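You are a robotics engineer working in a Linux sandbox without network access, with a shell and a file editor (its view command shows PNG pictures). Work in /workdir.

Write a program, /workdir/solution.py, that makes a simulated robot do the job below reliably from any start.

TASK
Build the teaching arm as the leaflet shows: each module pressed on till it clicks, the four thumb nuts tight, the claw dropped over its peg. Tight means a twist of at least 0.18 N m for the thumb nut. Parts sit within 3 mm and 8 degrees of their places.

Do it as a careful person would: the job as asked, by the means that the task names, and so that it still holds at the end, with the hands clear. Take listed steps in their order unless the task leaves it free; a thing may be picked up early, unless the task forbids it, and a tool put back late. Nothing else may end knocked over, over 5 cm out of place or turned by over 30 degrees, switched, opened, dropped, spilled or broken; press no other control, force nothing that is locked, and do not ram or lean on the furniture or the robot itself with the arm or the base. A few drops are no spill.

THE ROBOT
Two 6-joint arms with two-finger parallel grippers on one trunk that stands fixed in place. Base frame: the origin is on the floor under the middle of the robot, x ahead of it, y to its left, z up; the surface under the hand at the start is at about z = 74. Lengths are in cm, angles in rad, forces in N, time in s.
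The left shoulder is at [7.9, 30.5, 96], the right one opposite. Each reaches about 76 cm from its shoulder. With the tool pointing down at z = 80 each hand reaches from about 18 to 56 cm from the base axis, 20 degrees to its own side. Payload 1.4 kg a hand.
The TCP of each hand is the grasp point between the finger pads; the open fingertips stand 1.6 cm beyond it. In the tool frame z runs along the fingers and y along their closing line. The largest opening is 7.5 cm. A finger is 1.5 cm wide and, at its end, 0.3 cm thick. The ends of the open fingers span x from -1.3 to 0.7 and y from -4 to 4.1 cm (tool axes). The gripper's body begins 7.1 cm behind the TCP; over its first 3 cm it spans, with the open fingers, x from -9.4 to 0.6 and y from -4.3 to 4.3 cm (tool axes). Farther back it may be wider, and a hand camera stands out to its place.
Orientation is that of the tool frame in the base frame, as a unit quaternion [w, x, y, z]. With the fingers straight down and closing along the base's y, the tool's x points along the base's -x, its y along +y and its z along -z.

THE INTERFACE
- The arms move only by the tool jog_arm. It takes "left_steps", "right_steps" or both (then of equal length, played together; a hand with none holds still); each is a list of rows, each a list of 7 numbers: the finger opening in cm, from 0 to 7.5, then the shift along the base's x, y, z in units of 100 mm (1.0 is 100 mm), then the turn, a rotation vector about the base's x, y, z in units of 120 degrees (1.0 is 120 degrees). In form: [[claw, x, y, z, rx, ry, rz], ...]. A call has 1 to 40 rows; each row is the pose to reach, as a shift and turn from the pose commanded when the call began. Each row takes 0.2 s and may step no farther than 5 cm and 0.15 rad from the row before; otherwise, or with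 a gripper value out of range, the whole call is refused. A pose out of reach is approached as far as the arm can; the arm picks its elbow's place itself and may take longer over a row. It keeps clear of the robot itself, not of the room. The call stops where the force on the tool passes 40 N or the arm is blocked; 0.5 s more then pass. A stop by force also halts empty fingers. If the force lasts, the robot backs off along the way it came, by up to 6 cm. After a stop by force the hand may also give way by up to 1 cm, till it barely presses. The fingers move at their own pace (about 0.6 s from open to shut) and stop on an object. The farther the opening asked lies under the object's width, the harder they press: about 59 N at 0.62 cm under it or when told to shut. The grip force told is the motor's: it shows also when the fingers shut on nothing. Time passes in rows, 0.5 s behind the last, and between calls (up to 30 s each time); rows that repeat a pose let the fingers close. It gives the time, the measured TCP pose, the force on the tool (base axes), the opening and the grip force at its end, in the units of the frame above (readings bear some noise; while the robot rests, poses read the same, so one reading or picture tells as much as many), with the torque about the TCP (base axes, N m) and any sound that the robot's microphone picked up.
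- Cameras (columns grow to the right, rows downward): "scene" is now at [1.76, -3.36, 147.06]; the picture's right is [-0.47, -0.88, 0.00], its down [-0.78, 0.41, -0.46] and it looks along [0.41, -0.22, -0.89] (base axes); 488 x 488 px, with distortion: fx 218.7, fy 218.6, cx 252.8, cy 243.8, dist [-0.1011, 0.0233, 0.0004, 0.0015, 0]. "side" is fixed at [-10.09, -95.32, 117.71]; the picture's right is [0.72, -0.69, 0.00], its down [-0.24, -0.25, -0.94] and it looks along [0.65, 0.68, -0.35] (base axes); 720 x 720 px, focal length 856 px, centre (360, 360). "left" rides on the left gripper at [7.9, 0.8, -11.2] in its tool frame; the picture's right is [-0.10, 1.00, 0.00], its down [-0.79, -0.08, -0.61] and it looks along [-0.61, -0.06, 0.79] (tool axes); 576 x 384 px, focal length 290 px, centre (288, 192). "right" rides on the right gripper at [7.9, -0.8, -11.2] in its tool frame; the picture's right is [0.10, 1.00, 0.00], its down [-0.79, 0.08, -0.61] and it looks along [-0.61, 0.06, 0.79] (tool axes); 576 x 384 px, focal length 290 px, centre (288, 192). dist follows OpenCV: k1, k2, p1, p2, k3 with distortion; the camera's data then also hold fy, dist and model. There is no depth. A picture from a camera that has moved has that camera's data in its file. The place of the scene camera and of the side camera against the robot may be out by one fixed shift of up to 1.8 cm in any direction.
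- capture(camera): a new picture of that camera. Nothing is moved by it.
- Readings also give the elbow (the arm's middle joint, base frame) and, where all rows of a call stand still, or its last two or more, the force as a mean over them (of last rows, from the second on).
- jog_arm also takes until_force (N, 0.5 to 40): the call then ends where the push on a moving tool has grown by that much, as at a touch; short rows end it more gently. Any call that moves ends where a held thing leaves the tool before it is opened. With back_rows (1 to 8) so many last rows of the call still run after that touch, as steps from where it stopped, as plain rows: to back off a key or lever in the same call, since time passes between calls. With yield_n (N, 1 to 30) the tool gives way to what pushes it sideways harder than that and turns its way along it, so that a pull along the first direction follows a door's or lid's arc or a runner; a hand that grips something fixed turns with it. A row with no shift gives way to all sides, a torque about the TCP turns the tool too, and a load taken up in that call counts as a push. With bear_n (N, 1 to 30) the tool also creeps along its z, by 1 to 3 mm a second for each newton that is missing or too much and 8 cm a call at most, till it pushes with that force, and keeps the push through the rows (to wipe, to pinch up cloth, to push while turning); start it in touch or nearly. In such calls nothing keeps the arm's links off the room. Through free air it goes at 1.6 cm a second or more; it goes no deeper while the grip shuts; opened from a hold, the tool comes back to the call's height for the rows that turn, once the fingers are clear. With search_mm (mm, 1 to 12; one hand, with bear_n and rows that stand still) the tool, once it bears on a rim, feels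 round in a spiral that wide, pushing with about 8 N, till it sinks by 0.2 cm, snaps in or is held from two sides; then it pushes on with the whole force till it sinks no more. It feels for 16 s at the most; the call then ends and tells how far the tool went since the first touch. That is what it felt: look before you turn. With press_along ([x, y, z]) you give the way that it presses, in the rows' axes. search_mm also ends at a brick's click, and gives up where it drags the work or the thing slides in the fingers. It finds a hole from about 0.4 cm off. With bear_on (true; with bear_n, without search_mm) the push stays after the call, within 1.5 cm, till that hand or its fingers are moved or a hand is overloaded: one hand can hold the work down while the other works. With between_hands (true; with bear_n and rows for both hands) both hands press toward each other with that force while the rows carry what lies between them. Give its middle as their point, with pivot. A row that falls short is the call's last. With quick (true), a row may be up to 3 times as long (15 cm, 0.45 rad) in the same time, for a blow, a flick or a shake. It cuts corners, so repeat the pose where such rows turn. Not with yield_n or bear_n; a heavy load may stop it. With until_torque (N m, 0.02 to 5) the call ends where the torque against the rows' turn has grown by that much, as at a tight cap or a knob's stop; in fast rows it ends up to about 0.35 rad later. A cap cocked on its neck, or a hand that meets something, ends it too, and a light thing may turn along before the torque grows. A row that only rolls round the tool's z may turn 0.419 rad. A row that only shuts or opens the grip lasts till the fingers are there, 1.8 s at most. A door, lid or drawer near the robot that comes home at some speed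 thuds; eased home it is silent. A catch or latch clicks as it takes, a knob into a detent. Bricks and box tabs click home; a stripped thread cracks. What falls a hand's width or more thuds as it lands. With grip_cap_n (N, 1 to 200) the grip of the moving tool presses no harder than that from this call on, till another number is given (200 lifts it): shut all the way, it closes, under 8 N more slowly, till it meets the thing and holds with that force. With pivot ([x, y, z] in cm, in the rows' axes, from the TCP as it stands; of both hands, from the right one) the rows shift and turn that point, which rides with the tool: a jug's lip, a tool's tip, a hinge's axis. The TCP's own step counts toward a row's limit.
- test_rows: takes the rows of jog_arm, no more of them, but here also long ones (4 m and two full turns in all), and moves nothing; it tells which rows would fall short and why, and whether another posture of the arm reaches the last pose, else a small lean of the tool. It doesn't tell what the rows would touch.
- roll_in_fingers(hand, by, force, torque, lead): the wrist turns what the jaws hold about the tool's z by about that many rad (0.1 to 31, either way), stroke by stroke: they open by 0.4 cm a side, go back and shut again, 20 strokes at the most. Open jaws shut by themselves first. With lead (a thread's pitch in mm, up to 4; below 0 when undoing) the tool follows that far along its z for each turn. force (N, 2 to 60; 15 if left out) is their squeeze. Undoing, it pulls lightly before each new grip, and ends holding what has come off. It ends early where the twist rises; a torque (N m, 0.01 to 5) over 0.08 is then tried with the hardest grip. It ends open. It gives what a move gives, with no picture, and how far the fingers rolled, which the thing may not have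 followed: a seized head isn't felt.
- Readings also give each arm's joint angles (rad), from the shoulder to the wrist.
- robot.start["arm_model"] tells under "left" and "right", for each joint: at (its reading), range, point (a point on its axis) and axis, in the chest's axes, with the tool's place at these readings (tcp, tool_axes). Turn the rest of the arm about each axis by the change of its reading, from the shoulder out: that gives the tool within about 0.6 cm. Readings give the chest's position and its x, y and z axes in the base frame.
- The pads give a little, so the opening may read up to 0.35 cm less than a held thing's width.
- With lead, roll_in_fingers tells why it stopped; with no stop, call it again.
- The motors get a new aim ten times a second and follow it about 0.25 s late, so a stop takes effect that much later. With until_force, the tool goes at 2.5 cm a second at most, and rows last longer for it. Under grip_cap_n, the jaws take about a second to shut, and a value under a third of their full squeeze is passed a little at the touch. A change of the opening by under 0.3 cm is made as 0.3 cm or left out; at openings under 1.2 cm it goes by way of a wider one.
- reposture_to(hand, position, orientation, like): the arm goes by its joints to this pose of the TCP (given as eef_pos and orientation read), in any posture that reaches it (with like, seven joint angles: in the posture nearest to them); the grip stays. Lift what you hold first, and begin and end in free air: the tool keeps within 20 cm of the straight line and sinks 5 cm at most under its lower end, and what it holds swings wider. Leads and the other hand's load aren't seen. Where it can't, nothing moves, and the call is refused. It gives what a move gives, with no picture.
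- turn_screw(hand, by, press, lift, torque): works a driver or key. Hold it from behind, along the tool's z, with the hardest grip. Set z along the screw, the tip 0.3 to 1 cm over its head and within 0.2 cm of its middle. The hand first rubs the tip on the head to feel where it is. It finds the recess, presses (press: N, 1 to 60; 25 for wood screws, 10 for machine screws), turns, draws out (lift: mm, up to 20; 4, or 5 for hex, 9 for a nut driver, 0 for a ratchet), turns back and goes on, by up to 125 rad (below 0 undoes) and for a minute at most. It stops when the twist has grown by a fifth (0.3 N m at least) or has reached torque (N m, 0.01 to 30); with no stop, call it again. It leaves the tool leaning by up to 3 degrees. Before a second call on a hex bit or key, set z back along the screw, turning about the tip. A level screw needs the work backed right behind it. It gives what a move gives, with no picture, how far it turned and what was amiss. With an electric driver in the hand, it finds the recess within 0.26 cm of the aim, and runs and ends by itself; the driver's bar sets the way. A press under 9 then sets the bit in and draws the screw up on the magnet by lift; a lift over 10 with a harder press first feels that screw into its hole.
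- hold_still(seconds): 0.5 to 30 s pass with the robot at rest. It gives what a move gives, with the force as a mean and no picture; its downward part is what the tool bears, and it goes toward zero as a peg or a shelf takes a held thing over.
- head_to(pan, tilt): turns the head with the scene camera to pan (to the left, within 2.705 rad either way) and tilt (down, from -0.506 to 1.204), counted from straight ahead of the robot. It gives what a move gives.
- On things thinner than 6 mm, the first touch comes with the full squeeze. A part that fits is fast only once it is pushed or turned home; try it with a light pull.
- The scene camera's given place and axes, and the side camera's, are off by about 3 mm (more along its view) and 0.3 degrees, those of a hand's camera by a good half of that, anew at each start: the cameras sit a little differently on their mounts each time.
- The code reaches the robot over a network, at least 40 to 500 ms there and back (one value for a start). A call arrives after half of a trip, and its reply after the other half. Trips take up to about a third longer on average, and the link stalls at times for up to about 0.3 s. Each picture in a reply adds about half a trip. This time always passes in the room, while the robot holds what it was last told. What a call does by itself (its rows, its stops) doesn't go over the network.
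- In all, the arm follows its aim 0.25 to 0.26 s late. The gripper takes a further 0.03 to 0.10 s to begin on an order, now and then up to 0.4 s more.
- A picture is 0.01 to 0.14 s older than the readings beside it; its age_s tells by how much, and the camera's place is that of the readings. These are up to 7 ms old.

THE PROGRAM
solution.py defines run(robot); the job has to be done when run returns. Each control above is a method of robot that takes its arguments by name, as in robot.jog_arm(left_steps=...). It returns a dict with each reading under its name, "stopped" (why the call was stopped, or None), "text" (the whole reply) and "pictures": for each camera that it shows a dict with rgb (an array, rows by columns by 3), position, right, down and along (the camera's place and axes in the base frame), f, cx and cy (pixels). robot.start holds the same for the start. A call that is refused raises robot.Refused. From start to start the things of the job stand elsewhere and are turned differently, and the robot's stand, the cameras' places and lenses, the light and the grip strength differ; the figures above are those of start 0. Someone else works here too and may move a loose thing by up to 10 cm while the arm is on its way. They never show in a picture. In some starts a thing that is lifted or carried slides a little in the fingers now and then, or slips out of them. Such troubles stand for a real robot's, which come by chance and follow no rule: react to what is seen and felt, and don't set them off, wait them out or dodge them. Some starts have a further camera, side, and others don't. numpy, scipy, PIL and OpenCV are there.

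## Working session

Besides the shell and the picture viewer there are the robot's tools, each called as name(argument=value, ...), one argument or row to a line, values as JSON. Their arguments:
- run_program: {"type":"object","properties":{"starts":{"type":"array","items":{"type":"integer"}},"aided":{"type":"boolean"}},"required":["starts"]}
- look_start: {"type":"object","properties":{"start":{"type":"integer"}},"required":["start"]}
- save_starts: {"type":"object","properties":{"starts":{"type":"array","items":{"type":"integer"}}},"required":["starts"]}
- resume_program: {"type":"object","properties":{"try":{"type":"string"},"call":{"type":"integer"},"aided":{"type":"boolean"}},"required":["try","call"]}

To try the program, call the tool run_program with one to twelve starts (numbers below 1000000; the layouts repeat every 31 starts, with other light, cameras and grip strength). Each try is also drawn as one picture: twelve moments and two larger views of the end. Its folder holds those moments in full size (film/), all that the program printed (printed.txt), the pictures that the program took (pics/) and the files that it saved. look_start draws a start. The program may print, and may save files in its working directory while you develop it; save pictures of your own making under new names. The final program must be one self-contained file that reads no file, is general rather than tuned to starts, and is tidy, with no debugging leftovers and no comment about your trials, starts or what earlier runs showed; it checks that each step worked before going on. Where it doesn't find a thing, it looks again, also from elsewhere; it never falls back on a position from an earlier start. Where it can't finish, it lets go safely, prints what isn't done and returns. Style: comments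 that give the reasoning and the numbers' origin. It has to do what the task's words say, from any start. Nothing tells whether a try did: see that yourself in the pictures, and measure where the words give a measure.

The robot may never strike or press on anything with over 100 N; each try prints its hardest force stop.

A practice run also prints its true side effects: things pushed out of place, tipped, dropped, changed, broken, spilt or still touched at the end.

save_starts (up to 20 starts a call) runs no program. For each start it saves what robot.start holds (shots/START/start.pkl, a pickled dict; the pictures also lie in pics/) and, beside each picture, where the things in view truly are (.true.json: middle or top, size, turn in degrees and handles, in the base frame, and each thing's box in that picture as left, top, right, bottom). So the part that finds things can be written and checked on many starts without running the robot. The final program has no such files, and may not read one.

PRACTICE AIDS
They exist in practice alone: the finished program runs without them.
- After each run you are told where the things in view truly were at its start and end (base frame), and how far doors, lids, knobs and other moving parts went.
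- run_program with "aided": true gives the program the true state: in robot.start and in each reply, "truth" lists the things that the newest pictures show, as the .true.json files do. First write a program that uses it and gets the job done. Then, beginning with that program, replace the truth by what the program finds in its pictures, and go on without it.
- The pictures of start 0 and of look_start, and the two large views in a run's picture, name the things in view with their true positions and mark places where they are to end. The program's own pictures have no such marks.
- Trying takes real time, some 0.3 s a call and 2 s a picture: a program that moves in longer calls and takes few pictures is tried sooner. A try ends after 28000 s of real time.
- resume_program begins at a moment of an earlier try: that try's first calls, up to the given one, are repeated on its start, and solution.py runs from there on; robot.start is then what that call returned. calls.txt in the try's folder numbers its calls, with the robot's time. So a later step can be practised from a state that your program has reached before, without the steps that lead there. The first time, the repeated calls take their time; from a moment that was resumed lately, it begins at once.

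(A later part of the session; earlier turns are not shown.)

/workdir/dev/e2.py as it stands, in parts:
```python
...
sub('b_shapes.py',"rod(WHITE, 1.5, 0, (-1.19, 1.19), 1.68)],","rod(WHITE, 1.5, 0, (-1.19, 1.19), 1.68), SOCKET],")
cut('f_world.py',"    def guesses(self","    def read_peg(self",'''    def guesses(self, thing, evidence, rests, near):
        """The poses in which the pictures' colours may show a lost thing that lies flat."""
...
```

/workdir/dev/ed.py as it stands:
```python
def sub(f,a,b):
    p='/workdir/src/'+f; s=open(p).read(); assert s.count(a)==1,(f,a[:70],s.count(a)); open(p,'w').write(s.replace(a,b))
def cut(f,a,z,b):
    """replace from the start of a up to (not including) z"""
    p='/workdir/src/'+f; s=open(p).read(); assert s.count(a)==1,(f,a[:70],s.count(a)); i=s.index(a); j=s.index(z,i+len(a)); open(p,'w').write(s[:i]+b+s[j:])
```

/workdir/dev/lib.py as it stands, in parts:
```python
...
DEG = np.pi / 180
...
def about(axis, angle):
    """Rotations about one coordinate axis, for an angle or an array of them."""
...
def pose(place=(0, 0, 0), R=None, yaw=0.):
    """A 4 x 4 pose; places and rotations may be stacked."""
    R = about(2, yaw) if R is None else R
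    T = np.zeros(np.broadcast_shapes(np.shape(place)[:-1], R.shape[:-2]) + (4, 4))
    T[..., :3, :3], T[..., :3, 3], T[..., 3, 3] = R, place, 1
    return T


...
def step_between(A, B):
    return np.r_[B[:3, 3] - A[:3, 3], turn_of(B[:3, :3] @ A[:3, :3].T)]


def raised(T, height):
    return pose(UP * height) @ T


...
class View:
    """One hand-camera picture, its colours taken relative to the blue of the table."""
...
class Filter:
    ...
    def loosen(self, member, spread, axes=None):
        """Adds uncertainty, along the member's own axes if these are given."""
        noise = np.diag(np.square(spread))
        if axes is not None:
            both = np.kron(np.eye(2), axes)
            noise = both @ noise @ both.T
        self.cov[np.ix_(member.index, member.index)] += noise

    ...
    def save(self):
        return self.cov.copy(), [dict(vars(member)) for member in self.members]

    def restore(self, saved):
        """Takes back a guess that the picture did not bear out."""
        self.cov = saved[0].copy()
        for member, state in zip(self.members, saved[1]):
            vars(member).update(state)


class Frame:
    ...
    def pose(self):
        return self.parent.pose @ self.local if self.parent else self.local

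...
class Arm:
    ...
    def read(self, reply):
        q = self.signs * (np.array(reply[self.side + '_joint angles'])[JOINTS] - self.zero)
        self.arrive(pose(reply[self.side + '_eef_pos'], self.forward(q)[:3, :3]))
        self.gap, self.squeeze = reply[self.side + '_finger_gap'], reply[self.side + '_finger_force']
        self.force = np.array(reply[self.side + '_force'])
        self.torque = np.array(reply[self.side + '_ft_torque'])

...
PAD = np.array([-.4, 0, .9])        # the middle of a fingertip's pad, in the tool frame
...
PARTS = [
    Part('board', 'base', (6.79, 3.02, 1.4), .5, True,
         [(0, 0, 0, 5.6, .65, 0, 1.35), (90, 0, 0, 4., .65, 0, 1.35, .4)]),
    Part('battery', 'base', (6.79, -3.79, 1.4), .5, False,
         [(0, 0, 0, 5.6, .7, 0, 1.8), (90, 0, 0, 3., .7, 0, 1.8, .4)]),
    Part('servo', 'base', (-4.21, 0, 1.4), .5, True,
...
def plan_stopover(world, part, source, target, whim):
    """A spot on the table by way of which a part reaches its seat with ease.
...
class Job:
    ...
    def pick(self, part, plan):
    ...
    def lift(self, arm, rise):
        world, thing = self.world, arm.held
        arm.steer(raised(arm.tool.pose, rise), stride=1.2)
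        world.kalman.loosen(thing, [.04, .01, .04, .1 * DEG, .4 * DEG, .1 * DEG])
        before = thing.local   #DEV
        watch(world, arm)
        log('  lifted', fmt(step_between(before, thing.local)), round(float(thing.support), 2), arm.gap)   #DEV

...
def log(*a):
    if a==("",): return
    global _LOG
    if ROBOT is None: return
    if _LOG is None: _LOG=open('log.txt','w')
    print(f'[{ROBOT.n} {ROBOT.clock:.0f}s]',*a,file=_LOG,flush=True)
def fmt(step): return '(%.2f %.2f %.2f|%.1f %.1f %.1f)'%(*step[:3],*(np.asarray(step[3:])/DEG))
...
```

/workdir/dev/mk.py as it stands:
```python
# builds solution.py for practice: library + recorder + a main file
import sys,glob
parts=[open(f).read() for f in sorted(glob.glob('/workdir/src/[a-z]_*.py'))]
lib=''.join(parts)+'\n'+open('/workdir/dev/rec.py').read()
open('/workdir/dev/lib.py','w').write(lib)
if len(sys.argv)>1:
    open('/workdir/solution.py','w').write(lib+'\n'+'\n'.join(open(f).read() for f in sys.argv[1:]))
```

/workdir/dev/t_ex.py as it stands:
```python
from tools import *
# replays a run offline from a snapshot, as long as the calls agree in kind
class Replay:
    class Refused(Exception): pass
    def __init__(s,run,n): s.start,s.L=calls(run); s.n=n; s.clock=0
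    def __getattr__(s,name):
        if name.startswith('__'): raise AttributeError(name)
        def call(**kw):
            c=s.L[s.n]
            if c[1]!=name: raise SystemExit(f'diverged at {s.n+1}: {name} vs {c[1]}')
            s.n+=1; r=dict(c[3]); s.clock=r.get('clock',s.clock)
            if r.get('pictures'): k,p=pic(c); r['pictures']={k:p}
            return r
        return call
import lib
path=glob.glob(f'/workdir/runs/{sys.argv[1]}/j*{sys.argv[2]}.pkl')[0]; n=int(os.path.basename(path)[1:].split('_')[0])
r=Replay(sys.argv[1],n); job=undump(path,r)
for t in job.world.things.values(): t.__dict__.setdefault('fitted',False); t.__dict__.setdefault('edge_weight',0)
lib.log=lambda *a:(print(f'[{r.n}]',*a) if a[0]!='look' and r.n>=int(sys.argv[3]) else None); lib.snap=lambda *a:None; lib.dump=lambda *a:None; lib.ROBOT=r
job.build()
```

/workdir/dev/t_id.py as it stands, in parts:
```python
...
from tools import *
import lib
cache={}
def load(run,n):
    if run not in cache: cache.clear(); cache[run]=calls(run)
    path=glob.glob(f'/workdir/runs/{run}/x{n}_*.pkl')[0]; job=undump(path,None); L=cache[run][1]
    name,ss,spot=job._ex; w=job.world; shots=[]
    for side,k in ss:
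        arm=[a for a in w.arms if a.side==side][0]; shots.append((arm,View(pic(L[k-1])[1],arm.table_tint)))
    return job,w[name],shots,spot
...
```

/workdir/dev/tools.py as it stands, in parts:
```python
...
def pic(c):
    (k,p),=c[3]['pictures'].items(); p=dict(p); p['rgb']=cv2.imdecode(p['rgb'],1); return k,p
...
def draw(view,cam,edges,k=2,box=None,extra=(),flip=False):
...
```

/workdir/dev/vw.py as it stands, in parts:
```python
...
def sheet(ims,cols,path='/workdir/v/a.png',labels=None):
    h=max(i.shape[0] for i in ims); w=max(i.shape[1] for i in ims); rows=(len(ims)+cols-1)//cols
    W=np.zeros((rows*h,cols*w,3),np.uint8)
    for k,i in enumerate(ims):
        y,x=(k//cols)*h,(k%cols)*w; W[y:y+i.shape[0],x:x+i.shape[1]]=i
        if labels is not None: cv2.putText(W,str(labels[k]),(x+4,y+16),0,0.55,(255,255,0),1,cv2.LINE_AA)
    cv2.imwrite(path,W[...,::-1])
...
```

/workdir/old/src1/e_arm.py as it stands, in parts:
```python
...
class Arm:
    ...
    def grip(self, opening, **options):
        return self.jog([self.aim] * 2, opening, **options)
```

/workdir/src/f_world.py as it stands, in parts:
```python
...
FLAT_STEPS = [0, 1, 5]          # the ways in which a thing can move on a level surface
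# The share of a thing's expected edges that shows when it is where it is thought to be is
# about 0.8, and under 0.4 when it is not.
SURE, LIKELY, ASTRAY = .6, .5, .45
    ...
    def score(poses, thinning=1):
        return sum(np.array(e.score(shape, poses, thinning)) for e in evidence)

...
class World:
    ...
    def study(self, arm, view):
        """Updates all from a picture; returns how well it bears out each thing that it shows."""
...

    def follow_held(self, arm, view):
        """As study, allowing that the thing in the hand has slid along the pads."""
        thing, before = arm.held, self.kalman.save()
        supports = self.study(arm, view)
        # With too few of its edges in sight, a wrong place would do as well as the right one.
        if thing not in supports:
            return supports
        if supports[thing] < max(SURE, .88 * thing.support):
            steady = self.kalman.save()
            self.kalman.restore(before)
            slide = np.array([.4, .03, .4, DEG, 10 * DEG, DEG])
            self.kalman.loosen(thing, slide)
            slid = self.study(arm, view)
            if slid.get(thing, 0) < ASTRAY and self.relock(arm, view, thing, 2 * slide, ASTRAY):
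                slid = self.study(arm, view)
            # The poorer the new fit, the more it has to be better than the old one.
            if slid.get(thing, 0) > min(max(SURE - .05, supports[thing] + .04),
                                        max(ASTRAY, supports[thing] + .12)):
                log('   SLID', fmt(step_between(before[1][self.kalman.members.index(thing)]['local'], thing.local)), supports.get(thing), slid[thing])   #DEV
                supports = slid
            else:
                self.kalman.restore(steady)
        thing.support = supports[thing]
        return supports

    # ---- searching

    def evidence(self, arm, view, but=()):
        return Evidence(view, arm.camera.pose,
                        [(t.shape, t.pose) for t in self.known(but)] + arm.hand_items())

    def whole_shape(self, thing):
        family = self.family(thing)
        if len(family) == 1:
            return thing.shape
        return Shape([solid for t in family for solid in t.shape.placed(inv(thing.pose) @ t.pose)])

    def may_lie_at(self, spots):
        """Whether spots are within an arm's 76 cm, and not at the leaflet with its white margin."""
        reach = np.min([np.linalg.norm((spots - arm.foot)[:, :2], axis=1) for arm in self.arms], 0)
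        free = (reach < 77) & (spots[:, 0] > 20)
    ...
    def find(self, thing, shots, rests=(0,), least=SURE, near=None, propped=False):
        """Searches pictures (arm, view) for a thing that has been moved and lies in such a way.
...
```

View /workdir/v/a.png

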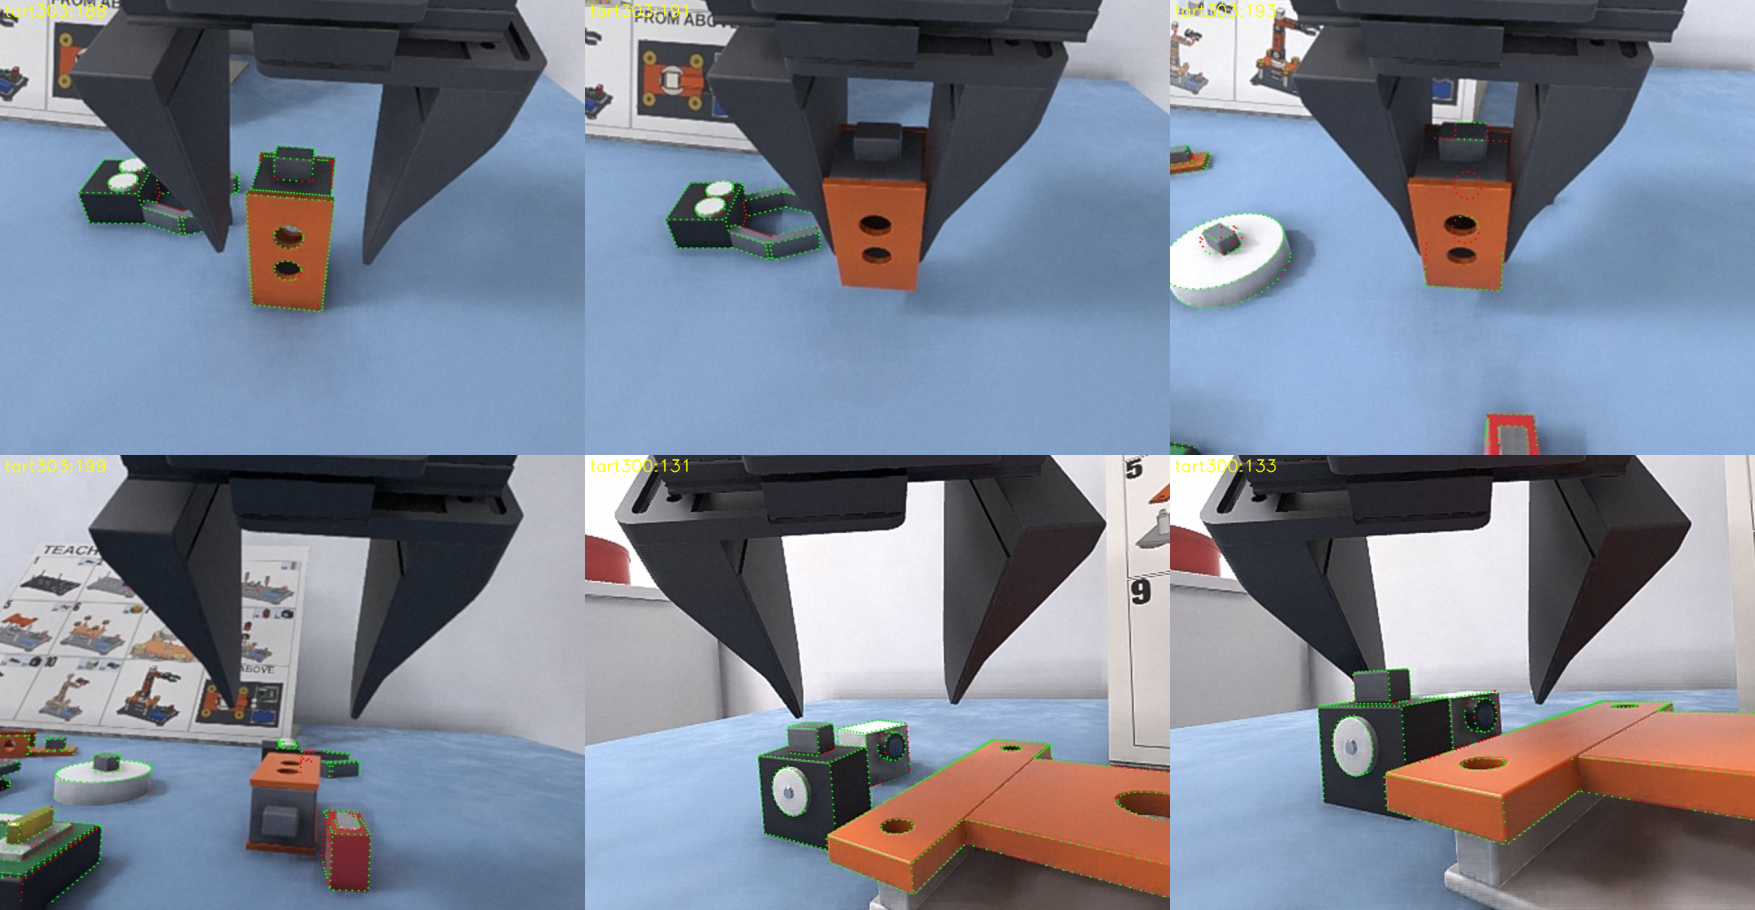

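```bash
cd /workdir/dev; cat > e5.py <<'EOF'
from ed import *
cut('f_world.py',"    def follow_held(self","    # ---- searching",'''    def follow_held(self, arm, view):
        """As study, allowing that the thing in the hand has slid along the pads."""
        thing, before = arm.held, self.kalman.save()
        supports = self.study(arm, view)
        # With too few of its edges in sight, a wrong place would do as well as the right one.
        if thing not in supports:
            return supports
        if supports[thing] < max(SURE, .88 * thing.support):
            # The poorer a new fit is, the more it has to be better than the old one.
            best, most = self.kalman.save(), min(max(SURE - .05, supports[thing] + .04),
                                                 max(LIKELY, supports[thing] + .12))
            self.kalman.restore(before)
            for local in self.slides(arm, view):
                self.kalman.restore(before)
                thing.local = local
                self.kalman.loosen(thing, SLIDE)
                slid = self.study(arm, view)
                log('   slide', fmt(step_between(before[1][self.kalman.members.index(thing)]['local'], thing.local)), round(float(slid.get(thing, 0)), 2))   #DEV
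                if slid.get(thing, 0) > most:
                    best, most, supports = self.kalman.save(), slid[thing], slid
                if most > .7 or most > SURE and local is before_local:
                    break
            self.kalman.restore(best)
        thing.support = supports[thing]
        return supports

    def slides(self, arm, view):
        """Where the held thing may be in the hand: as it was, or where its colours show best."""
        thing = arm.held
        yield thing.local
        self.kalman.restore(self._before)
        steps = np.mgrid[-2:2.1:.25, 0:1, -1:3.1:.25, 0:1, -36:37:6, 0:1].reshape(6, -1).T
        poses = pose(steps[:, :3] + PAD, about(1, steps[:, 4] * DEG)) @ pose(-PAD) @ thing.local
        gains = self.evidence(arm, view, but=[thing]).score(thing.shape, arm.tool.pose @ poses, 2)[0]
        for _ in range(8):
            k = gains.argmax()
            gains[abs((steps - steps[k]) / [.6, 1, .6, 1, 10, 1]).max(1) < 1] = -np.inf
            yield poses[k]

'''.replace("            self.kalman.restore(before)\n            for local","            self.kalman.restore(before)\n            self._before, before_local = before, thing.local\n            for local"))
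sub('f_world.py',"# The share of a thing's expected","SLIDE = np.array([.4, .03, .4, DEG, 10 * DEG, DEG])     # a usual slide between the pads (tool axes)\n# The share of a thing's expected")
EOF
python e5.py; python mk.py; cat > t_303.py <<'EOF'
from t_id import *
src=open('t_ex.py').read().split('import lib')[0]; exec(src)
run='037_start303'; r=Replay(run,184)
job,thing,shots,spot=load(run,184); w=job.world; job.robot=r
for a in w.arms: a.robot=r
ims=[]
lib.log=lambda *a:(print(f'[{r.n}]',*a) if a[0]!='look' and 'trial' not in a[0] else None); lib.snap=lambda *a:None; lib.dump=lambda *a:None; lib.ROBOT=r
w.find(thing,shots,range(6),.68,spot)
part=[p for p in PARTS if p.name=='upper'][0]
s=plan_stopover(w,part,thing.pose,raised(w['base'].pose,8),job.whim); plan=s[2]; print(plan.grip.heading/DEG,plan.grip.tilt/DEG)
job.pick(part,plan); job.lift(plan.arm,3.5); arm=plan.arm
view=View(pic(r.L[190])[1],arm.table_tint); w.study(arm,view)
sheet([draw(view,arm.camera.pose,w.edges,3,(180,60,400,300),[(thing.shape,thing.pose)],flip=True)],1)
EOF
python t_303.py
```

```text
90.0 14.999999999999998
[186]   approach (2.18 -0.12 -7.79|0.0 -0.4 0.3) moved (-0.01 -0.01 0.00|-0.0 -0.0 -0.0)
[188]   approach (0.41 0.11 -2.31|0.2 0.4 -0.3) moved (-0.01 -0.00 0.00|0.0 -0.0 -0.1)
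[189]   gripped 2.86 54.8 [ 6.2 -2.3  3.6] (-0.39 0.03 -0.17|0.1 0.7 0.2)
[191]    slide (-0.02 -0.00 -0.01|0.0 -0.0 -0.0) 0.38
[191]    slide (0.12 -0.05 1.34|0.6 34.6 -1.2) 0.46
[191]    slide (0.17 -0.00 2.57|-0.1 24.0 -0.0) 0.37
[191]    slide (0.57 -0.00 2.30|-0.1 36.0 -0.0) 0.37
[191]    slide (-0.50 -0.10 0.65|1.5 -11.0 -0.6) 0.64
[191]    slide (0.26 -0.06 1.18|0.6 36.6 -1.2) 0.48
[191]    slide (-0.83 -0.00 2.57|-0.0 24.0 0.0) 0.28
[191]    slide (-0.65 -0.07 0.85|1.1 -10.8 -0.7) 0.58
[191]    slide (-0.58 -0.09 0.70|1.4 -11.5 -0.6) 0.71
[191]   lifted (-0.58 -0.09 0.70|1.4 -11.5 -0.6) 0.71 2.83
```

View /workdir/v/a.png

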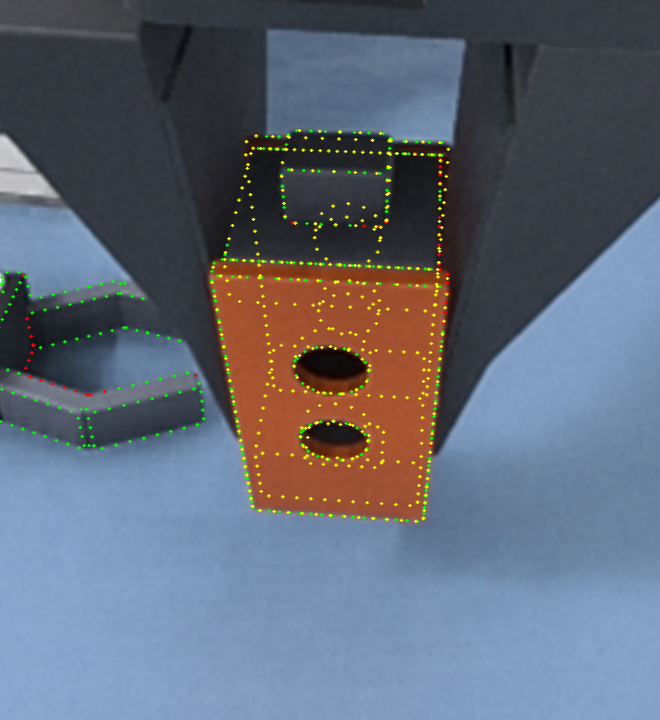

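```bash
cd /workdir/runs; for r in 03[0-7]_*; do grep -E "SLID|=====" $r/log.txt | grep -B1 SLID | grep -v "^--" | sed 's/\[[0-9]* [0-9]*s\] *//' | awk -v r=$r '/=====/{p=$0} /SLID/{print r, p, $0}' | sed 's/cost.*SLID/ /; s/===== //' | sed -E 's/(0\.[0-9][0-9])[0-9]+/\1/g'; done | awk '{ if ($NF-$(NF-1)>.12) print }' | cut -c1-110
```

```text
030_start162 deck left 90 15   (-0.03 -0.00 -0.15|0.0 -2.1 0.0) 0.55 0.75
030_start169 deck left 90 10   (-0.05 0.00 -0.27|1.9 -0.9 -0.5) 0.27 0.73
030_start171 deck left 90 25   (-0.11 0.00 -0.21|0.1 -3.2 -0.1) 0.51 0.80
030_start175 deck left 90 15   (-0.04 -0.00 -0.26|1.7 -0.8 -0.5) 0.25 0.73
030_start185 deck left 90 15   (-0.02 0.00 -0.16|0.4 -1.0 -0.2) 0.58 0.75
033_start196 spacer 2 left 75 35   (0.11 -0.00 0.02|-0.1 -0.7 0.0) 0.64 0.77
033_start196 deck left 90 15   (-0.06 0.01 -0.23|-0.1 -3.3 -0.2) 0.50 0.79
033_start196 deck left 90 15   (-0.08 0.00 -0.28|0.2 -4.3 -0.0) 0.46 0.78
033_start203 deck left 90 20   (-0.07 0.01 -0.17|1.6 0.1 -0.9) 0.34 0.73
033_start204 spacer 3 left 75 10   (0.16 0.00 0.13|-0.1 0.4 0.0) 0.32 0.74
033_start205 servo right 90 25   (1.11 0.01 1.31|-0.1 8.4 0.6) 0.25 0.76
033_start205 spacer 2 left 75 30   (0.25 0.00 -0.01|0.0 3.6 -0.0) 0.62 0.77
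033_start205 spacer 3 left 90 10   (0.00 0.00 -0.01|0.0 0.2 -0.0) None 0.59
033_start205 deck left 90 10   (-0.03 0.00 -0.31|2.0 -0.8 -0.5) 0.33 0.79
033_start208 deck left 90 10   (-0.04 -0.01 -0.32|2.0 -1.1 -0.4) 0.24 0.71
033_start210 spacer 2 left 90 30   (-0.99 -0.00 -0.82|0.8 -17.9 0.2) None 0.62
033_start211 deck left 90 15   (-0.03 -0.02 -0.30|1.8 -1.7 -0.1) 0.23 0.75
033_start214 deck left 90 20   (-0.07 0.00 -0.23|0.3 -3.0 -0.1) 0.46 0.72
033_start214 disc right 105 20   (0.17 0.01 0.66|-0.0 0.6 0.2) 0.22 0.83
034_start3001 deck left 90 15   (-0.00 -0.00 -0.13|1.2 -0.1 -0.2) 0.55 0.77
034_start3002 deck left 90 10   (-0.00 -0.01 -0.31|2.1 -0.5 -0.2) 0.31 0.76
034_start3005 nut 3 left 270 10   (-0.03 -0.01 0.06|0.3 -10.3 0.3) 0.63 0.77
034_start3008 deck right 180 10   (0.06 0.01 0.25|-0.2 1.8 -0.1) 0.59 0.78
034_start3011 deck left 90 15   (-0.06 -0.01 -0.31|0.6 -3.6 -0.0) 0.33 0.71
035_start219 deck left 90 15   (-0.07 -0.00 -0.26|0.0 -3.8 0.1) 0.45 0.78
035_start219 shoulder left 90 20   (0.09 -0.00 0.14|0.2 -0.8 0.1) 0.57 0.75
035_start221 deck left 90 15   (-0.02 0.00 -0.25|1.6 -0.4 -0.5) 0.30 0.74
035_start224 deck left 90 15   (-0.08 0.01 -0.18|0.0 -3.1 -0.1) 0.44 0.70
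035_start226 servo right 90 20   (0.07 -0.01 0.47|-0.0 -3.6 -0.2) 0.27 0.77
035_start226 forearm right 180 50   (0.01 0.00 0.14|0.3 -2.9 -0.8) 0.31 0.69
035_start230 deck left 90 10   (-0.04 -0.00 -0.22|-0.1 -3.1 0.1) 0.49 0.77
035_start230 deck left 90 10   (-0.04 -0.00 -0.26|0.2 -3.1 0.1) 0.45 0.78
035_start230 nut 1 left 75 15   (-0.03 -0.01 -0.31|0.1 23.2 -0.9) 0.37 0.81
035_start230 elbow left 90 30   (0.23 -0.00 0.31|0.1 -0.1 -0.3) 0.39 0.76
035_start233 deck left 90 25   (-0.06 0.00 -0.14|0.4 -1.3 -0.3) 0.54 0.76
035_start236 spacer 2 left 75 30   (0.10 -0.00 0.14|-0.0 0.4 0.0) 0.49 0.70
035_start243 deck left 90 10   (0.11 -0.00 0.18|-0.4 2.5 0.1) 0.53 0.70
035_start243 deck left 90 10   (-0.02 -0.01 -0.25|2.1 -0.1 -0.3) 0.31 0.70
035_start243 elbow left 90 40   (0.32 0.00 0.25|0.0 3.0 0.1) 0.36 0.65
035_start247 deck left 90 15   (-0.10 0.01 -0.20|0.2 -3.0 -0.3) 0.49 0.80
036_start249 stopover head left 360 53 9   (0.17 0.01 0.30|0.2 2.0 -0.1) 0.40 0.77
036_start252 battery right 90 10   (0.28 -0.00 0.66|0.0 9.1 -0.0) 0.42 0.55
036_start252 deck left 90 15   (-0.09 0.00 -0.20|0.2 -3.3 -0.3) 0.47 0.77
036_start252 deck left 90 15   (-0.06 -0.00 -0.27|0.2 -3.7 -0.1) 0.46 0.77
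036_start252 shoulder right 90 30   (0.32 -0.01 0.30|0.1 1.8 -0.1) 0.21 0.75
036_start257 deck left 90 20   (-0.13 0.01 -0.29|0.1 -3.6 -0.4) 0.38 0.80
036_start257 deck left 90 20   (-0.11 0.01 -0.26|0.4 -3.7 -0.2) 0.43 0.79
036_start257 shoulder right 90 25   (0.11 0.00 0.27|0.1 -0.6 -0.2) 0.41 0.80
036_start259 spacer 1 right 105 25   (0.10 -0.01 0.14|-0.1 -0.1 0.0) 0.62 0.77
036_start259 deck right 90 25   (-0.13 0.01 -0.20|-0.4 -3.0 0.2) 0.40 0.75
036_start261 servo left 90 10   (0.49 -0.01 2.08|0.1 0.4 0.0) 0.38 0.81
036_start264 deck left 90 25   (-0.09 0.00 -0.17|-0.0 -2.9 -0.0) 0.55 0.78
036_start265 spacer 4 left 105 30   (0.22 -0.00 0.05|0.0 0.1 -0.0) 0.55 0.75
036_start265 nut 4 left 60 30   (0.01 -0.01 -0.23|-0.9 15.7 -3.3) 0.37 0.78
036_start271 shoulder right 90 35   (1.53 -0.09 1.66|1.3 4.9 -0.4) 0.21 0.74
036_start275 deck left 90 10   (-0.02 -0.01 -0.29|1.4 -2.1 -0.2) 0.27 0.75
037_start300 righting radio 4 4 SLID (0.13 -0.00 0.09|-0.0 3.3 0.0) 0.33 0.62
037_start301 righting head 2 0 SLID (0.31 -0.01 0.54|0.4 2.9 -0.2) 0.29 0.81
037_start303 righting elbow 4 4 SLID (0.23 -0.09 1.26|0.6 36.0 -1.5) 0.30 0.45
037_start303 righting upper 1 0 SLID (-0.18 0.00 -0.10|0.0 -3.2 0.1) 0.65 0.80
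037_start310  SLID (0.12 -0.00 0.19|0.0 0.8 -0.1) 0.52 0.79
037_start311  SLID (0.26 -0.01 0.15|-0.1 1.1 0.1) 0.31 0.70
```

```bash
cd /workdir; wc -l src/*.py; cat src/f_world.py
```

```text
   293 src/a_geometry.py
    89 src/b_shapes.py
   226 src/c_vision.py
   196 src/d_belief.py
   291 src/e_arm.py
   398 src/f_world.py
   450 src/g_plan.py
   747 src/h_job.py
  2690 total


# ---------------------------------------------------------------- finding and following things

TRAY_SLOTS = {f'{kind} {n + 1}': pose((7.5 - 5 * n, y, TRAY_TOP))
              for kind, y in (('spacer', 2.8), ('nut', -2.8)) for n in range(4)}
# Large and many-coloured things are sought first, so that small ones can't be seen in them.
SOUGHT = ['base', 'tray', 'deck', 'board', 'battery', 'radio', 'disc', 'forearm', 'upper',
          'claw', 'shoulder', 'servo', 'elbow', 'head']
PLATEAUS = {'tray': TRAY_TOP, 'stand': STAND_TOP, 'base': BASE_TOP, 'deck': .55}
# The kit is laid out with its x to the robot's right, give or take 45 degrees.
LAID_OUT = about(2, np.arange(-145, -30, 11) * DEG)
ALL_ROUND = about(2, np.arange(0, 360, 12) * DEG)
SHOVED = about(2, np.arange(-48, 49, 8) * DEG)
HALF_TURN = pose(yaw=np.pi)
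FLAT_STEPS = [0, 1, 5]          # the ways in which a thing can move on a level surface
SLIDE = np.array([.4, .03, .4, DEG, 10 * DEG, DEG])     # a usual slide between the pads (tool axes)
# The share of a thing's expected edges that shows when it is where it is thought to be is
# about 0.8, and under 0.4 when it is not.
SURE, LIKELY, ASTRAY = .6, .5, .45


def best_pose(evidence, shape, poses, spread, rounds=5, views=1):
    """The best of the poses in the given pictures, bettered by ever smaller random steps.

    spread gives the steps' axes and sizes, a row for each. Returns a merit (1: the whole shape
    shows in its own colours, in that many views at least) and the pose.
    """
    def score(poses, thinning=1):
        return sum(np.array(e.score(shape, poses, thinning)) for e in evidence)

    if len(poses) > 100:
        rough = np.concatenate([score(poses[i:i + 500], 5)[0] for i in range(0, len(poses), 500)])
        poses = poses[np.argsort(-rough)[:100]]
    chance, middle = np.random.default_rng(0), pose(shape.middle)
    for size in .65 ** np.arange(rounds + 1):
        scores = score(poses)
        best, (gain, shown, whole) = poses[scores[0].argmax()], scores[:, scores[0].argmax()]
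        steps = size * chance.normal(size=(40, len(spread))) @ spread
        steps[0] = 0
        poses = np.array([nudged(best @ middle, step) for step in steps]) @ inv(middle)
    return gain / 3 / max(shown, .8 * views * whole / len(evidence)), best


class World:
    """The arms and the things on the table, kept up to date from hand-camera pictures."""

    def __init__(self, robot):
        self.kalman = Filter()
        self.arms = [Arm(robot, side, self.kalman) for side in ('right', 'left')]
        self.things = {name: Thing(self.kalman, name)
                       for name in SOUGHT + ['leaflet', 'stand'] + list(TRAY_SLOTS)}
        for name, slot in TRAY_SLOTS.items():
            self[name].rest_on(self['tray'], slot, spread6(.04, .02, .5, 0))
        self['stand'].rest_on(self['deck'], pose(-UP * STAND_TOP), spread6(.05, 0, 0, 1))

    def __getitem__(self, name):
        return self.things[name]

    def known(self, but=()):
        return [t for t in self.things.values() if t.known and t not in but]

    def family(self, thing):
        """The thing and all that stands on it."""
        return [t for t in self.things.values()
                if t is thing or t.found and thing in t.chain() and t.name != 'stand']

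    def ground(self, places):
        """The height of the level surface under each place."""
        level = np.full(len(places), TABLE_Z)
        for thing in self.known():
            if thing.name in PLATEAUS:
                inside = (abs(move(inv(thing.pose), places)[:, :2]) < thing.shape.high[:2]).all(1)
                level[inside] = np.maximum(level[inside], thing.pose[2, 3] + PLATEAUS[thing.name])
        return level

    # ---- following

    def study(self, arm, view):
        """Updates all from a picture; returns how well it bears out each thing that it shows."""
        things = [t for t in self.known() if t.name not in ('leaflet', 'stand')]
        supports = {}
        while True:
            others = self.known(but=things)
            step, drop, edges = fit_edges(self.kalman, view, arm.camera, things, lambda: [
                (t.shape, t.pose) for t in others] + arm.hand_items())
            for thing, found in edges.items():
                thing.edge_weight = found.trust.sum()
            clear = {t: e.support() for t, e in edges.items() if t.edge_weight > 8}
            supports.update(clear)
            astray = [t for t in clear if clear[t] < ASTRAY]
            if not astray:
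                self.kalman.settle(drop)
                self.edges = edges; snap(self, arm, view, supports)     #DEV
                return supports
            self.kalman.shift(-step)
            things = [t for t in things if t not in astray]

    def shown(self, thing, supports):
        return max(supports.get(t, 0) for t in self.family(thing))

    def confirm(self, arm, view, supports, thing):
        """Makes sure that the picture shows the thing, and what it stands on, where they are."""
        for doubted in dict.fromkeys([thing.chain()[-1], thing]):
            if self.shown(doubted, supports) >= SURE:
                continue
            if self.relock(arm, view, doubted) or self.find(doubted, [(arm, view)]):
                supports = self.study(arm, view)
            elif self.shown(doubted, supports) < LIKELY:
                doubted.found = False
                raise Setback(f'the {doubted.name} is not where it was')
        for stray, support in supports.items():
            near = np.linalg.norm(stray.pose[:3, 3] - arm.tool.pose[:3, 3]) < 25
            if support < .25 and near and stray.parent is None and stray is not thing:
                if not self.relock(arm, view, stray):
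                    self.find(stray, [(arm, view)])

    def follow_held(self, arm, view):
        """As study, allowing that the thing in the hand has slid along the pads."""
        thing, before = arm.held, self.kalman.save()
        supports = self.study(arm, view)
        # With too few of its edges in sight, a wrong place would do as well as the right one.
        if thing not in supports:
            return supports
        if supports[thing] < max(SURE, .88 * thing.support):
            # The poorer a new fit is, the more it has to be better than the old one.
            best, most = self.kalman.save(), min(max(SURE - .05, supports[thing] + .04),
                                                 max(LIKELY, supports[thing] + .12))
            self.kalman.restore(before)
            self._before, before_local = before, thing.local
            for local in self.slides(arm, view):
                self.kalman.restore(before)
                thing.local = local
                self.kalman.loosen(thing, SLIDE)
                slid = self.study(arm, view)
                log('   slide', fmt(step_between(before[1][self.kalman.members.index(thing)]['local'], thing.local)), round(float(slid.get(thing, 0)), 2))   #DEV
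                if slid.get(thing, 0) > most:
                    best, most, supports = self.kalman.save(), slid[thing], slid
                if most > .7 or most > SURE and local is before_local:
                    break
            self.kalman.restore(best)
        thing.support = supports[thing]
        return supports

    def slides(self, arm, view):
        """Where the held thing may be in the hand: as it was, or where its colours show best."""
        thing = arm.held
        yield thing.local
        self.kalman.restore(self._before)
        steps = np.mgrid[-2:2.1:.25, 0:1, -1:3.1:.25, 0:1, -36:37:6, 0:1].reshape(6, -1).T
        poses = pose(steps[:, :3] + PAD, about(1, steps[:, 4] * DEG)) @ pose(-PAD) @ thing.local
        gains = self.evidence(arm, view, but=[thing]).score(thing.shape, arm.tool.pose @ poses, 2)[0]
        for _ in range(8):
            k = gains.argmax()
            gains[abs((steps - steps[k]) / [.6, 1, .6, 1, 10, 1]).max(1) < 1] = -np.inf
            yield poses[k]

    # ---- searching

    def evidence(self, arm, view, but=()):
        return Evidence(view, arm.camera.pose,
                        [(t.shape, t.pose) for t in self.known(but)] + arm.hand_items())

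    def whole_shape(self, thing):
        family = self.family(thing)
        if len(family) == 1:
            return thing.shape
        return Shape([solid for t in family for solid in t.shape.placed(inv(thing.pose) @ t.pose)])

    def may_lie_at(self, spots):
        """Whether spots are within an arm's 76 cm, and not at the leaflet with its white margin."""
        reach = np.min([np.linalg.norm((spots - arm.foot)[:, :2], axis=1) for arm in self.arms], 0)
        free = (reach < 77) & (spots[:, 0] > 20)
        if self['leaflet'].known:
            x, y, _ = move(inv(self['leaflet'].pose), spots).T
            free &= (x < 0) | (abs(y) > 23)
        return free

    def search(self, thing, evidence, turns, level, near=None):
        """Where the thing shows best in the pictures, lying at this level; and how well."""
        shape = self.whole_shape(thing)
        cell = .3 + .06 * shape.radius
        height = level + np.ptp(shape.extent(turns[0, 2])) / 2
        spots = np.vstack([e.spots(shape, height) for e in evidence])[:, :2]
        spots = cell * np.unique((spots / cell).round(), axis=0)
        spots = np.c_[spots, np.full(len(spots), height)]
        keep = self.may_lie_at(spots)
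        if near is not None:
            keep &= np.linalg.norm((spots - near)[:, :2], axis=1) < 2.5
        if thing.name not in PLATEAUS:
            keep &= abs(self.ground(spots) - level) < .1
        if not keep.any():
            return 0, None
        poses = pose(spots[keep, None], turns).reshape(-1, 4, 4) @ pose(-shape.middle)
        return best_pose(evidence, shape, poses, np.diag(spread6(.6 * cell, 0, 0, 6))[FLAT_STEPS])

    def relock(self, arm, view, thing, spread=None, least=SURE):
        """Catches a thing that is a little farther off than its edges can be followed."""
        spread = spread6(1, .3 if thing.parent else 0, 0, 8) if spread is None else spread
        saved, shape = self.kalman.save(), self.whole_shape(thing)
        axes = thing.parent.pose[:3, :3] if thing.parent else np.eye(3)
        steps = np.diag(np.hypot(spread, spread6(0, .3, 0, 0))) @ np.kron(np.eye(2), axes.T)
        poses = np.array([nudged(thing.pose, step)
                          for step in np.random.default_rng(0).normal(size=(400, 6)) @ steps])
        _, T = best_pose([self.evidence(arm, view, self.family(thing))], shape, poses, steps / 2)
        seen = inv(arm.camera.pose) @ T
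        self.kalman.loosen(thing, spread)
        if thing is not arm.held:
            self.kalman.loosen(arm, .1 * np.array(arm.ERROR_SPREAD))
        thing.found = True
        thing.insist(arm.camera, seen, [.2, .2, .6] + [4 * DEG] * 3)
        support = self.shown(thing, self.study(arm, view))
        log('   relock', thing.name, round(float(support), 2), thing.pose[:3, 3], rest_of(thing.pose), round(yaw_of(thing.pose) / DEG))   #DEV
        if support < least:
            self.kalman.restore(saved)
        return support >= least

    def guesses(self, thing, evidence, rests, near):
        """The poses in which the pictures' colours may show a lost thing that lies flat."""
        shape = self.whole_shape(thing)
        levels = {TABLE_Z} | {round(t.pose[2, 3] + PLATEAUS[t.name], 1) for t in self.known()
                              if t.name in PLATEAUS and thing.name not in ('base', 'tray')}
        if thing.name == 'deck':
            levels = {TABLE_Z, TABLE_Z + STAND_TOP}
        # A part of the base may look like its other end, but a shove turns it only so far.
        turns = SHOVED @ thing.pose[:3, :3] if thing.name == 'base' else ALL_ROUND
        for rest, level in itertools.product(rests, levels):
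            merit, T = self.search(thing, evidence, turns @ RESTS[rest], level, near)
            if merit > .2:
                yield T
                middle = pose(move(T, shape.middle))
                for quarter in range(1, 4) if thing.name != 'base' else []:
                    turned = middle @ pose(yaw=quarter * np.pi / 2) @ inv(middle) @ T[None]
                    yield best_pose(evidence, shape, turned,
                                    np.diag(spread6(.3, 0, 0, 2))[FLAT_STEPS], rounds=3)[1]

    @staticmethod
    def propped_guesses(thing, evidence, near):
        """As guesses, for a thing that leans on another at any angle."""
        shape, chance = thing.shape, np.random.default_rng(0)
        for _ in range(12):
            turns = Rotation.random(1500, chance).as_matrix()
            poses = pose(near + .4 * chance.normal(size=(1500, 3)), turns) @ pose(-shape.middle)
            _, T = best_pose(evidence, shape, poses, np.diag(spread6(.4, .4, 12, 12)), rounds=7)
            near = (near + move(T, shape.middle)) / 2
            yield T

    @staticmethod
    def shortlist(thing, shape, evidence, poses):
        """The guesses that cover the most of the thing's colours, each only once."""
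        gains = [sum(e.cover(shape, e.to_camera @ T) for e in evidence) for T in poses]
        kept = []
        for k in np.argsort(gains)[::-1]:
            # Of poses that look just alike, it is in the one that is the least turn from its last.
            T = max(poses[k] @ look_alikes(thing.kind), key=lambda T: (T * thing.pose)[:3, :3].sum())
            steps = [step_between(T, other) / spread6(1, .5, 15, 50) for other in kept]
            if gains[k] > .5 * max(gains) and all(abs(step).max() > 1 for step in steps):
                kept.append(T)
        return kept[:1 + 3 * len(evidence)]

    def find(self, thing, shots, rests=(0,), least=SURE, near=None, propped=False):
        """Searches pictures (arm, view) for a thing that has been moved and lies in such a way.

        Colours tell little of black from grey, or of the height; so the edges judge each guess.
        """
        saved = best = self.kalman.save()
        thing.found, evidence, most = False, [], (0, 0)
        for arm, view in shots:
            arm.recall(view)
            evidence.append(self.evidence(arm, view))
        poses = list(self.guesses(thing, evidence, rests, near))
        poses += self.propped_guesses(thing, evidence, near) if propped else []
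        for T in self.shortlist(thing, self.whole_shape(thing), evidence, poses):
            self.kalman.restore(saved)
            level = len(shots) == 1 and lean_of(T) < .1 and T[2, 3] < TABLE_Z + .1
            thing.rest_on(None, T, spread6(1, .05, .5, 6) if level else spread6(.6, .35, 5, 6))
            verdict = self.weigh(thing, shots, evidence)
            if verdict > most:
                best, most = self.kalman.save(), verdict
        found = most[1] >= least
        self.kalman.restore(best if found else saved)
        if found and lean_of(thing.pose) < 5 * DEG and thing.pose[2, 3] < TABLE_Z + .25:
            thing.insist(None, thing.shape.on_table(thing.pose), spread6(9, .05, .5, 90))
        return found

    def weigh(self, thing, shots, evidence):
        """Fits a guess to the pictures; returns a score to compare it by, and its mean support."""
        for arm, view in shots[1:]:
            arm.recall(view)
            self.study(arm, view)
        shown, edges, colours = [], 0, 0
        for (arm, view), e in zip(shots, evidence):
            arm.recall(view)
            supports = self.study(arm, view)
            shown.append(self.shown(thing, supports))
            edges += sum((supports[t] - ASTRAY) * t.edge_weight
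                         for t in self.family(thing) if t in supports)
            colours += e.cover(self.whole_shape(thing), inv(arm.camera.pose) @ thing.pose)
        support = sum(shown) / max(1, np.count_nonzero(shown))
        log('   trial', thing.name, rest_of(thing.pose), thing.pose[:3, 3], round(yaw_of(thing.pose @ pose(R=RESTS[rest_of(thing.pose)].T)) / DEG), 'lean %.0f' % (np.arccos((RESTS[:, 2] @ thing.pose[2, :3]).max()) / DEG), 'support %.2f edges %.1f colours %.0f' % (support, edges, colours))   #DEV
        # For a true guess the colours' sum is some forty times that of the edges.
        return edges + colours / 40, support

    def read_peg(self, arm, view, disc):
        """Only its small peg shows how the round disc is turned, so that takes a near picture."""
        to_camera = inv(arm.camera.pose)
        poses, fits = disc.pose @ pose(yaw=np.arange(-90, 90, 4) * DEG), []
        for T in to_camera @ poses:
            edges = Edges(view, [(DISC_PEG, T), (DISC_BODY, T)], 0, to_camera @ pose(UP * TABLE_Z), 3)
            if edges.count:
                edges.system(T, .7)
            fits.append(edges.support() if edges.count else 0)
        T = poses[np.argmax(np.roll(fits, -1) + 2 * np.array(fits) + np.roll(fits, 1))]
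        if T[1, 0] > 0:
            T = T @ HALF_TURN
        log('   peg', round(yaw_of(disc.pose) / DEG), round(yaw_of(T) / DEG))   #DEV
        if abs(step_between(disc.pose, T)[5]) > 4.5 * DEG:
            disc.rest_on(None, T, spread6(.2, .05, .5, 5))
            self.study(arm, view)

    # ---- the first look round

    @staticmethod
    def take_tint(arm, views):
        """Takes the table's colour from the pictures' top rows, which show little else."""
        tint = np.median(np.vstack([view.features[:100:3, ::3] for view in views]), (0, 1))
        arm.table_tint = arm.table_tint + tint
        for view in views:
            view.features -= tint

    def sight_base(self, arm, view):
        arm.recall(view)
        base = self['base']
        return self.search(base, [self.evidence(arm, view, but=[base])], LAID_OUT, TABLE_Z)

    def place_leaflet(self, evidence):
        """It stands behind the base, facing the robot: table shows round its foot, but not in it."""
        origin = self['base'].pose[:3, 3] + [0, -50, 0]
        places = origin + np.moveaxis(np.mgrid[0:55:.5, 0:100:.5, 0:1][..., 0], 0, -1)
        bare = np.max([e.shows_table(places) for e in evidence], 0)
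        rim = np.mgrid[-2.75:8:.5, -23.5:24, 0:1].reshape(3, -1).T
        inward = np.minimum(rim[:, 0], LEAFLET_WIDTH / 2 - abs(rim[:, 1]))
        rim, inward = rim[inward < 3], inward[inward < 3]
        x, y, z, yaw = np.mgrid[8:35, 32:69, 0:1, -14:15:2].reshape(4, -1)
        poses = pose(np.c_[x, y, z], yaw=yaw * DEG)
        rows, columns, _ = (2 * move_each(poses, rim)).round().astype(int).T
        T = poses[(np.sign(inward) @ bare[rows, columns]).argmin()]
        self['leaflet'].rest_on(None, pose(origin) @ T, np.zeros(6))
        for e in evidence:
            e.explain([(self['leaflet'].shape, self['leaflet'].pose)])

    def survey(self, shots):
        """Finds every thing from pictures (arm, view) of the whole table."""
        base, lying = self['base'], spread6(1, .02, .1, 6)
        # The base's known shape first tells each arm how far off its readings are.
        for arm in self.arms:
            views = [view for owner, view in shots if owner is arm]
            self.take_tint(arm, views)
            finds = [self.sight_base(arm, view) for view in views]
            order = np.argsort([-merit for merit, _ in finds])
            merit, T = finds[order[0]]
            log('base merits', arm.side, np.array([m for m, _ in finds]))   #DEV
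            if merit > .15:
                arm.recall(views[order[0]])
                seen = inv(arm.camera.pose) @ T
                if not base.known:
                    base.rest_on(None, T, spread6(10, .02, .1, 60))
                base.insist(arm.camera, seen, [.6, .6, 2.] + [6 * DEG] * 3)
                for k in order:
                    arm.recall(views[k])
                    self.study(arm, views[k])
        evidence = []
        for arm, view in shots:
            arm.recall(view)
            evidence.append(self.evidence(arm, view))
        self.place_leaflet(evidence)
        for name in SOUGHT[1:]:
            thing = self[name]
            level = TABLE_Z + (STAND_TOP if name == 'deck' else 0)
            finds = [self.search(thing, [e], LAID_OUT, level) for e in evidence]
            # A look-alike seldom shows at the same spot from elsewhere.
            finds = [best_pose(evidence, self.whole_shape(thing), T[None],
                               np.diag(lying)[FLAT_STEPS] / 2, rounds=2, views=2)
                     for merit, T in finds if merit > .2]
            merit, T = max(finds, key=lambda find: find[0], default=(0, None))
            thing.merit = round(float(merit), 2)   #DEV
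            if merit > 0:
                before = self.known()
                thing.rest_on(None, T, lying)
                for e in evidence:
                    e.explain([(t.shape, t.pose) for t in self.known(but=before)])
        for arm, view in shots:
            arm.recall(view)
            for thing, support in self.study(arm, view).items():
                thing.support = max(thing.support, support)
        log('survey', {n: (getattr(self[n], 'merit', 0), round(float(self[n].support), 2)) for n in SOUGHT})   #DEV
        for name in SOUGHT[1:]:
            self[name].found &= self[name].support > ASTRAY
```

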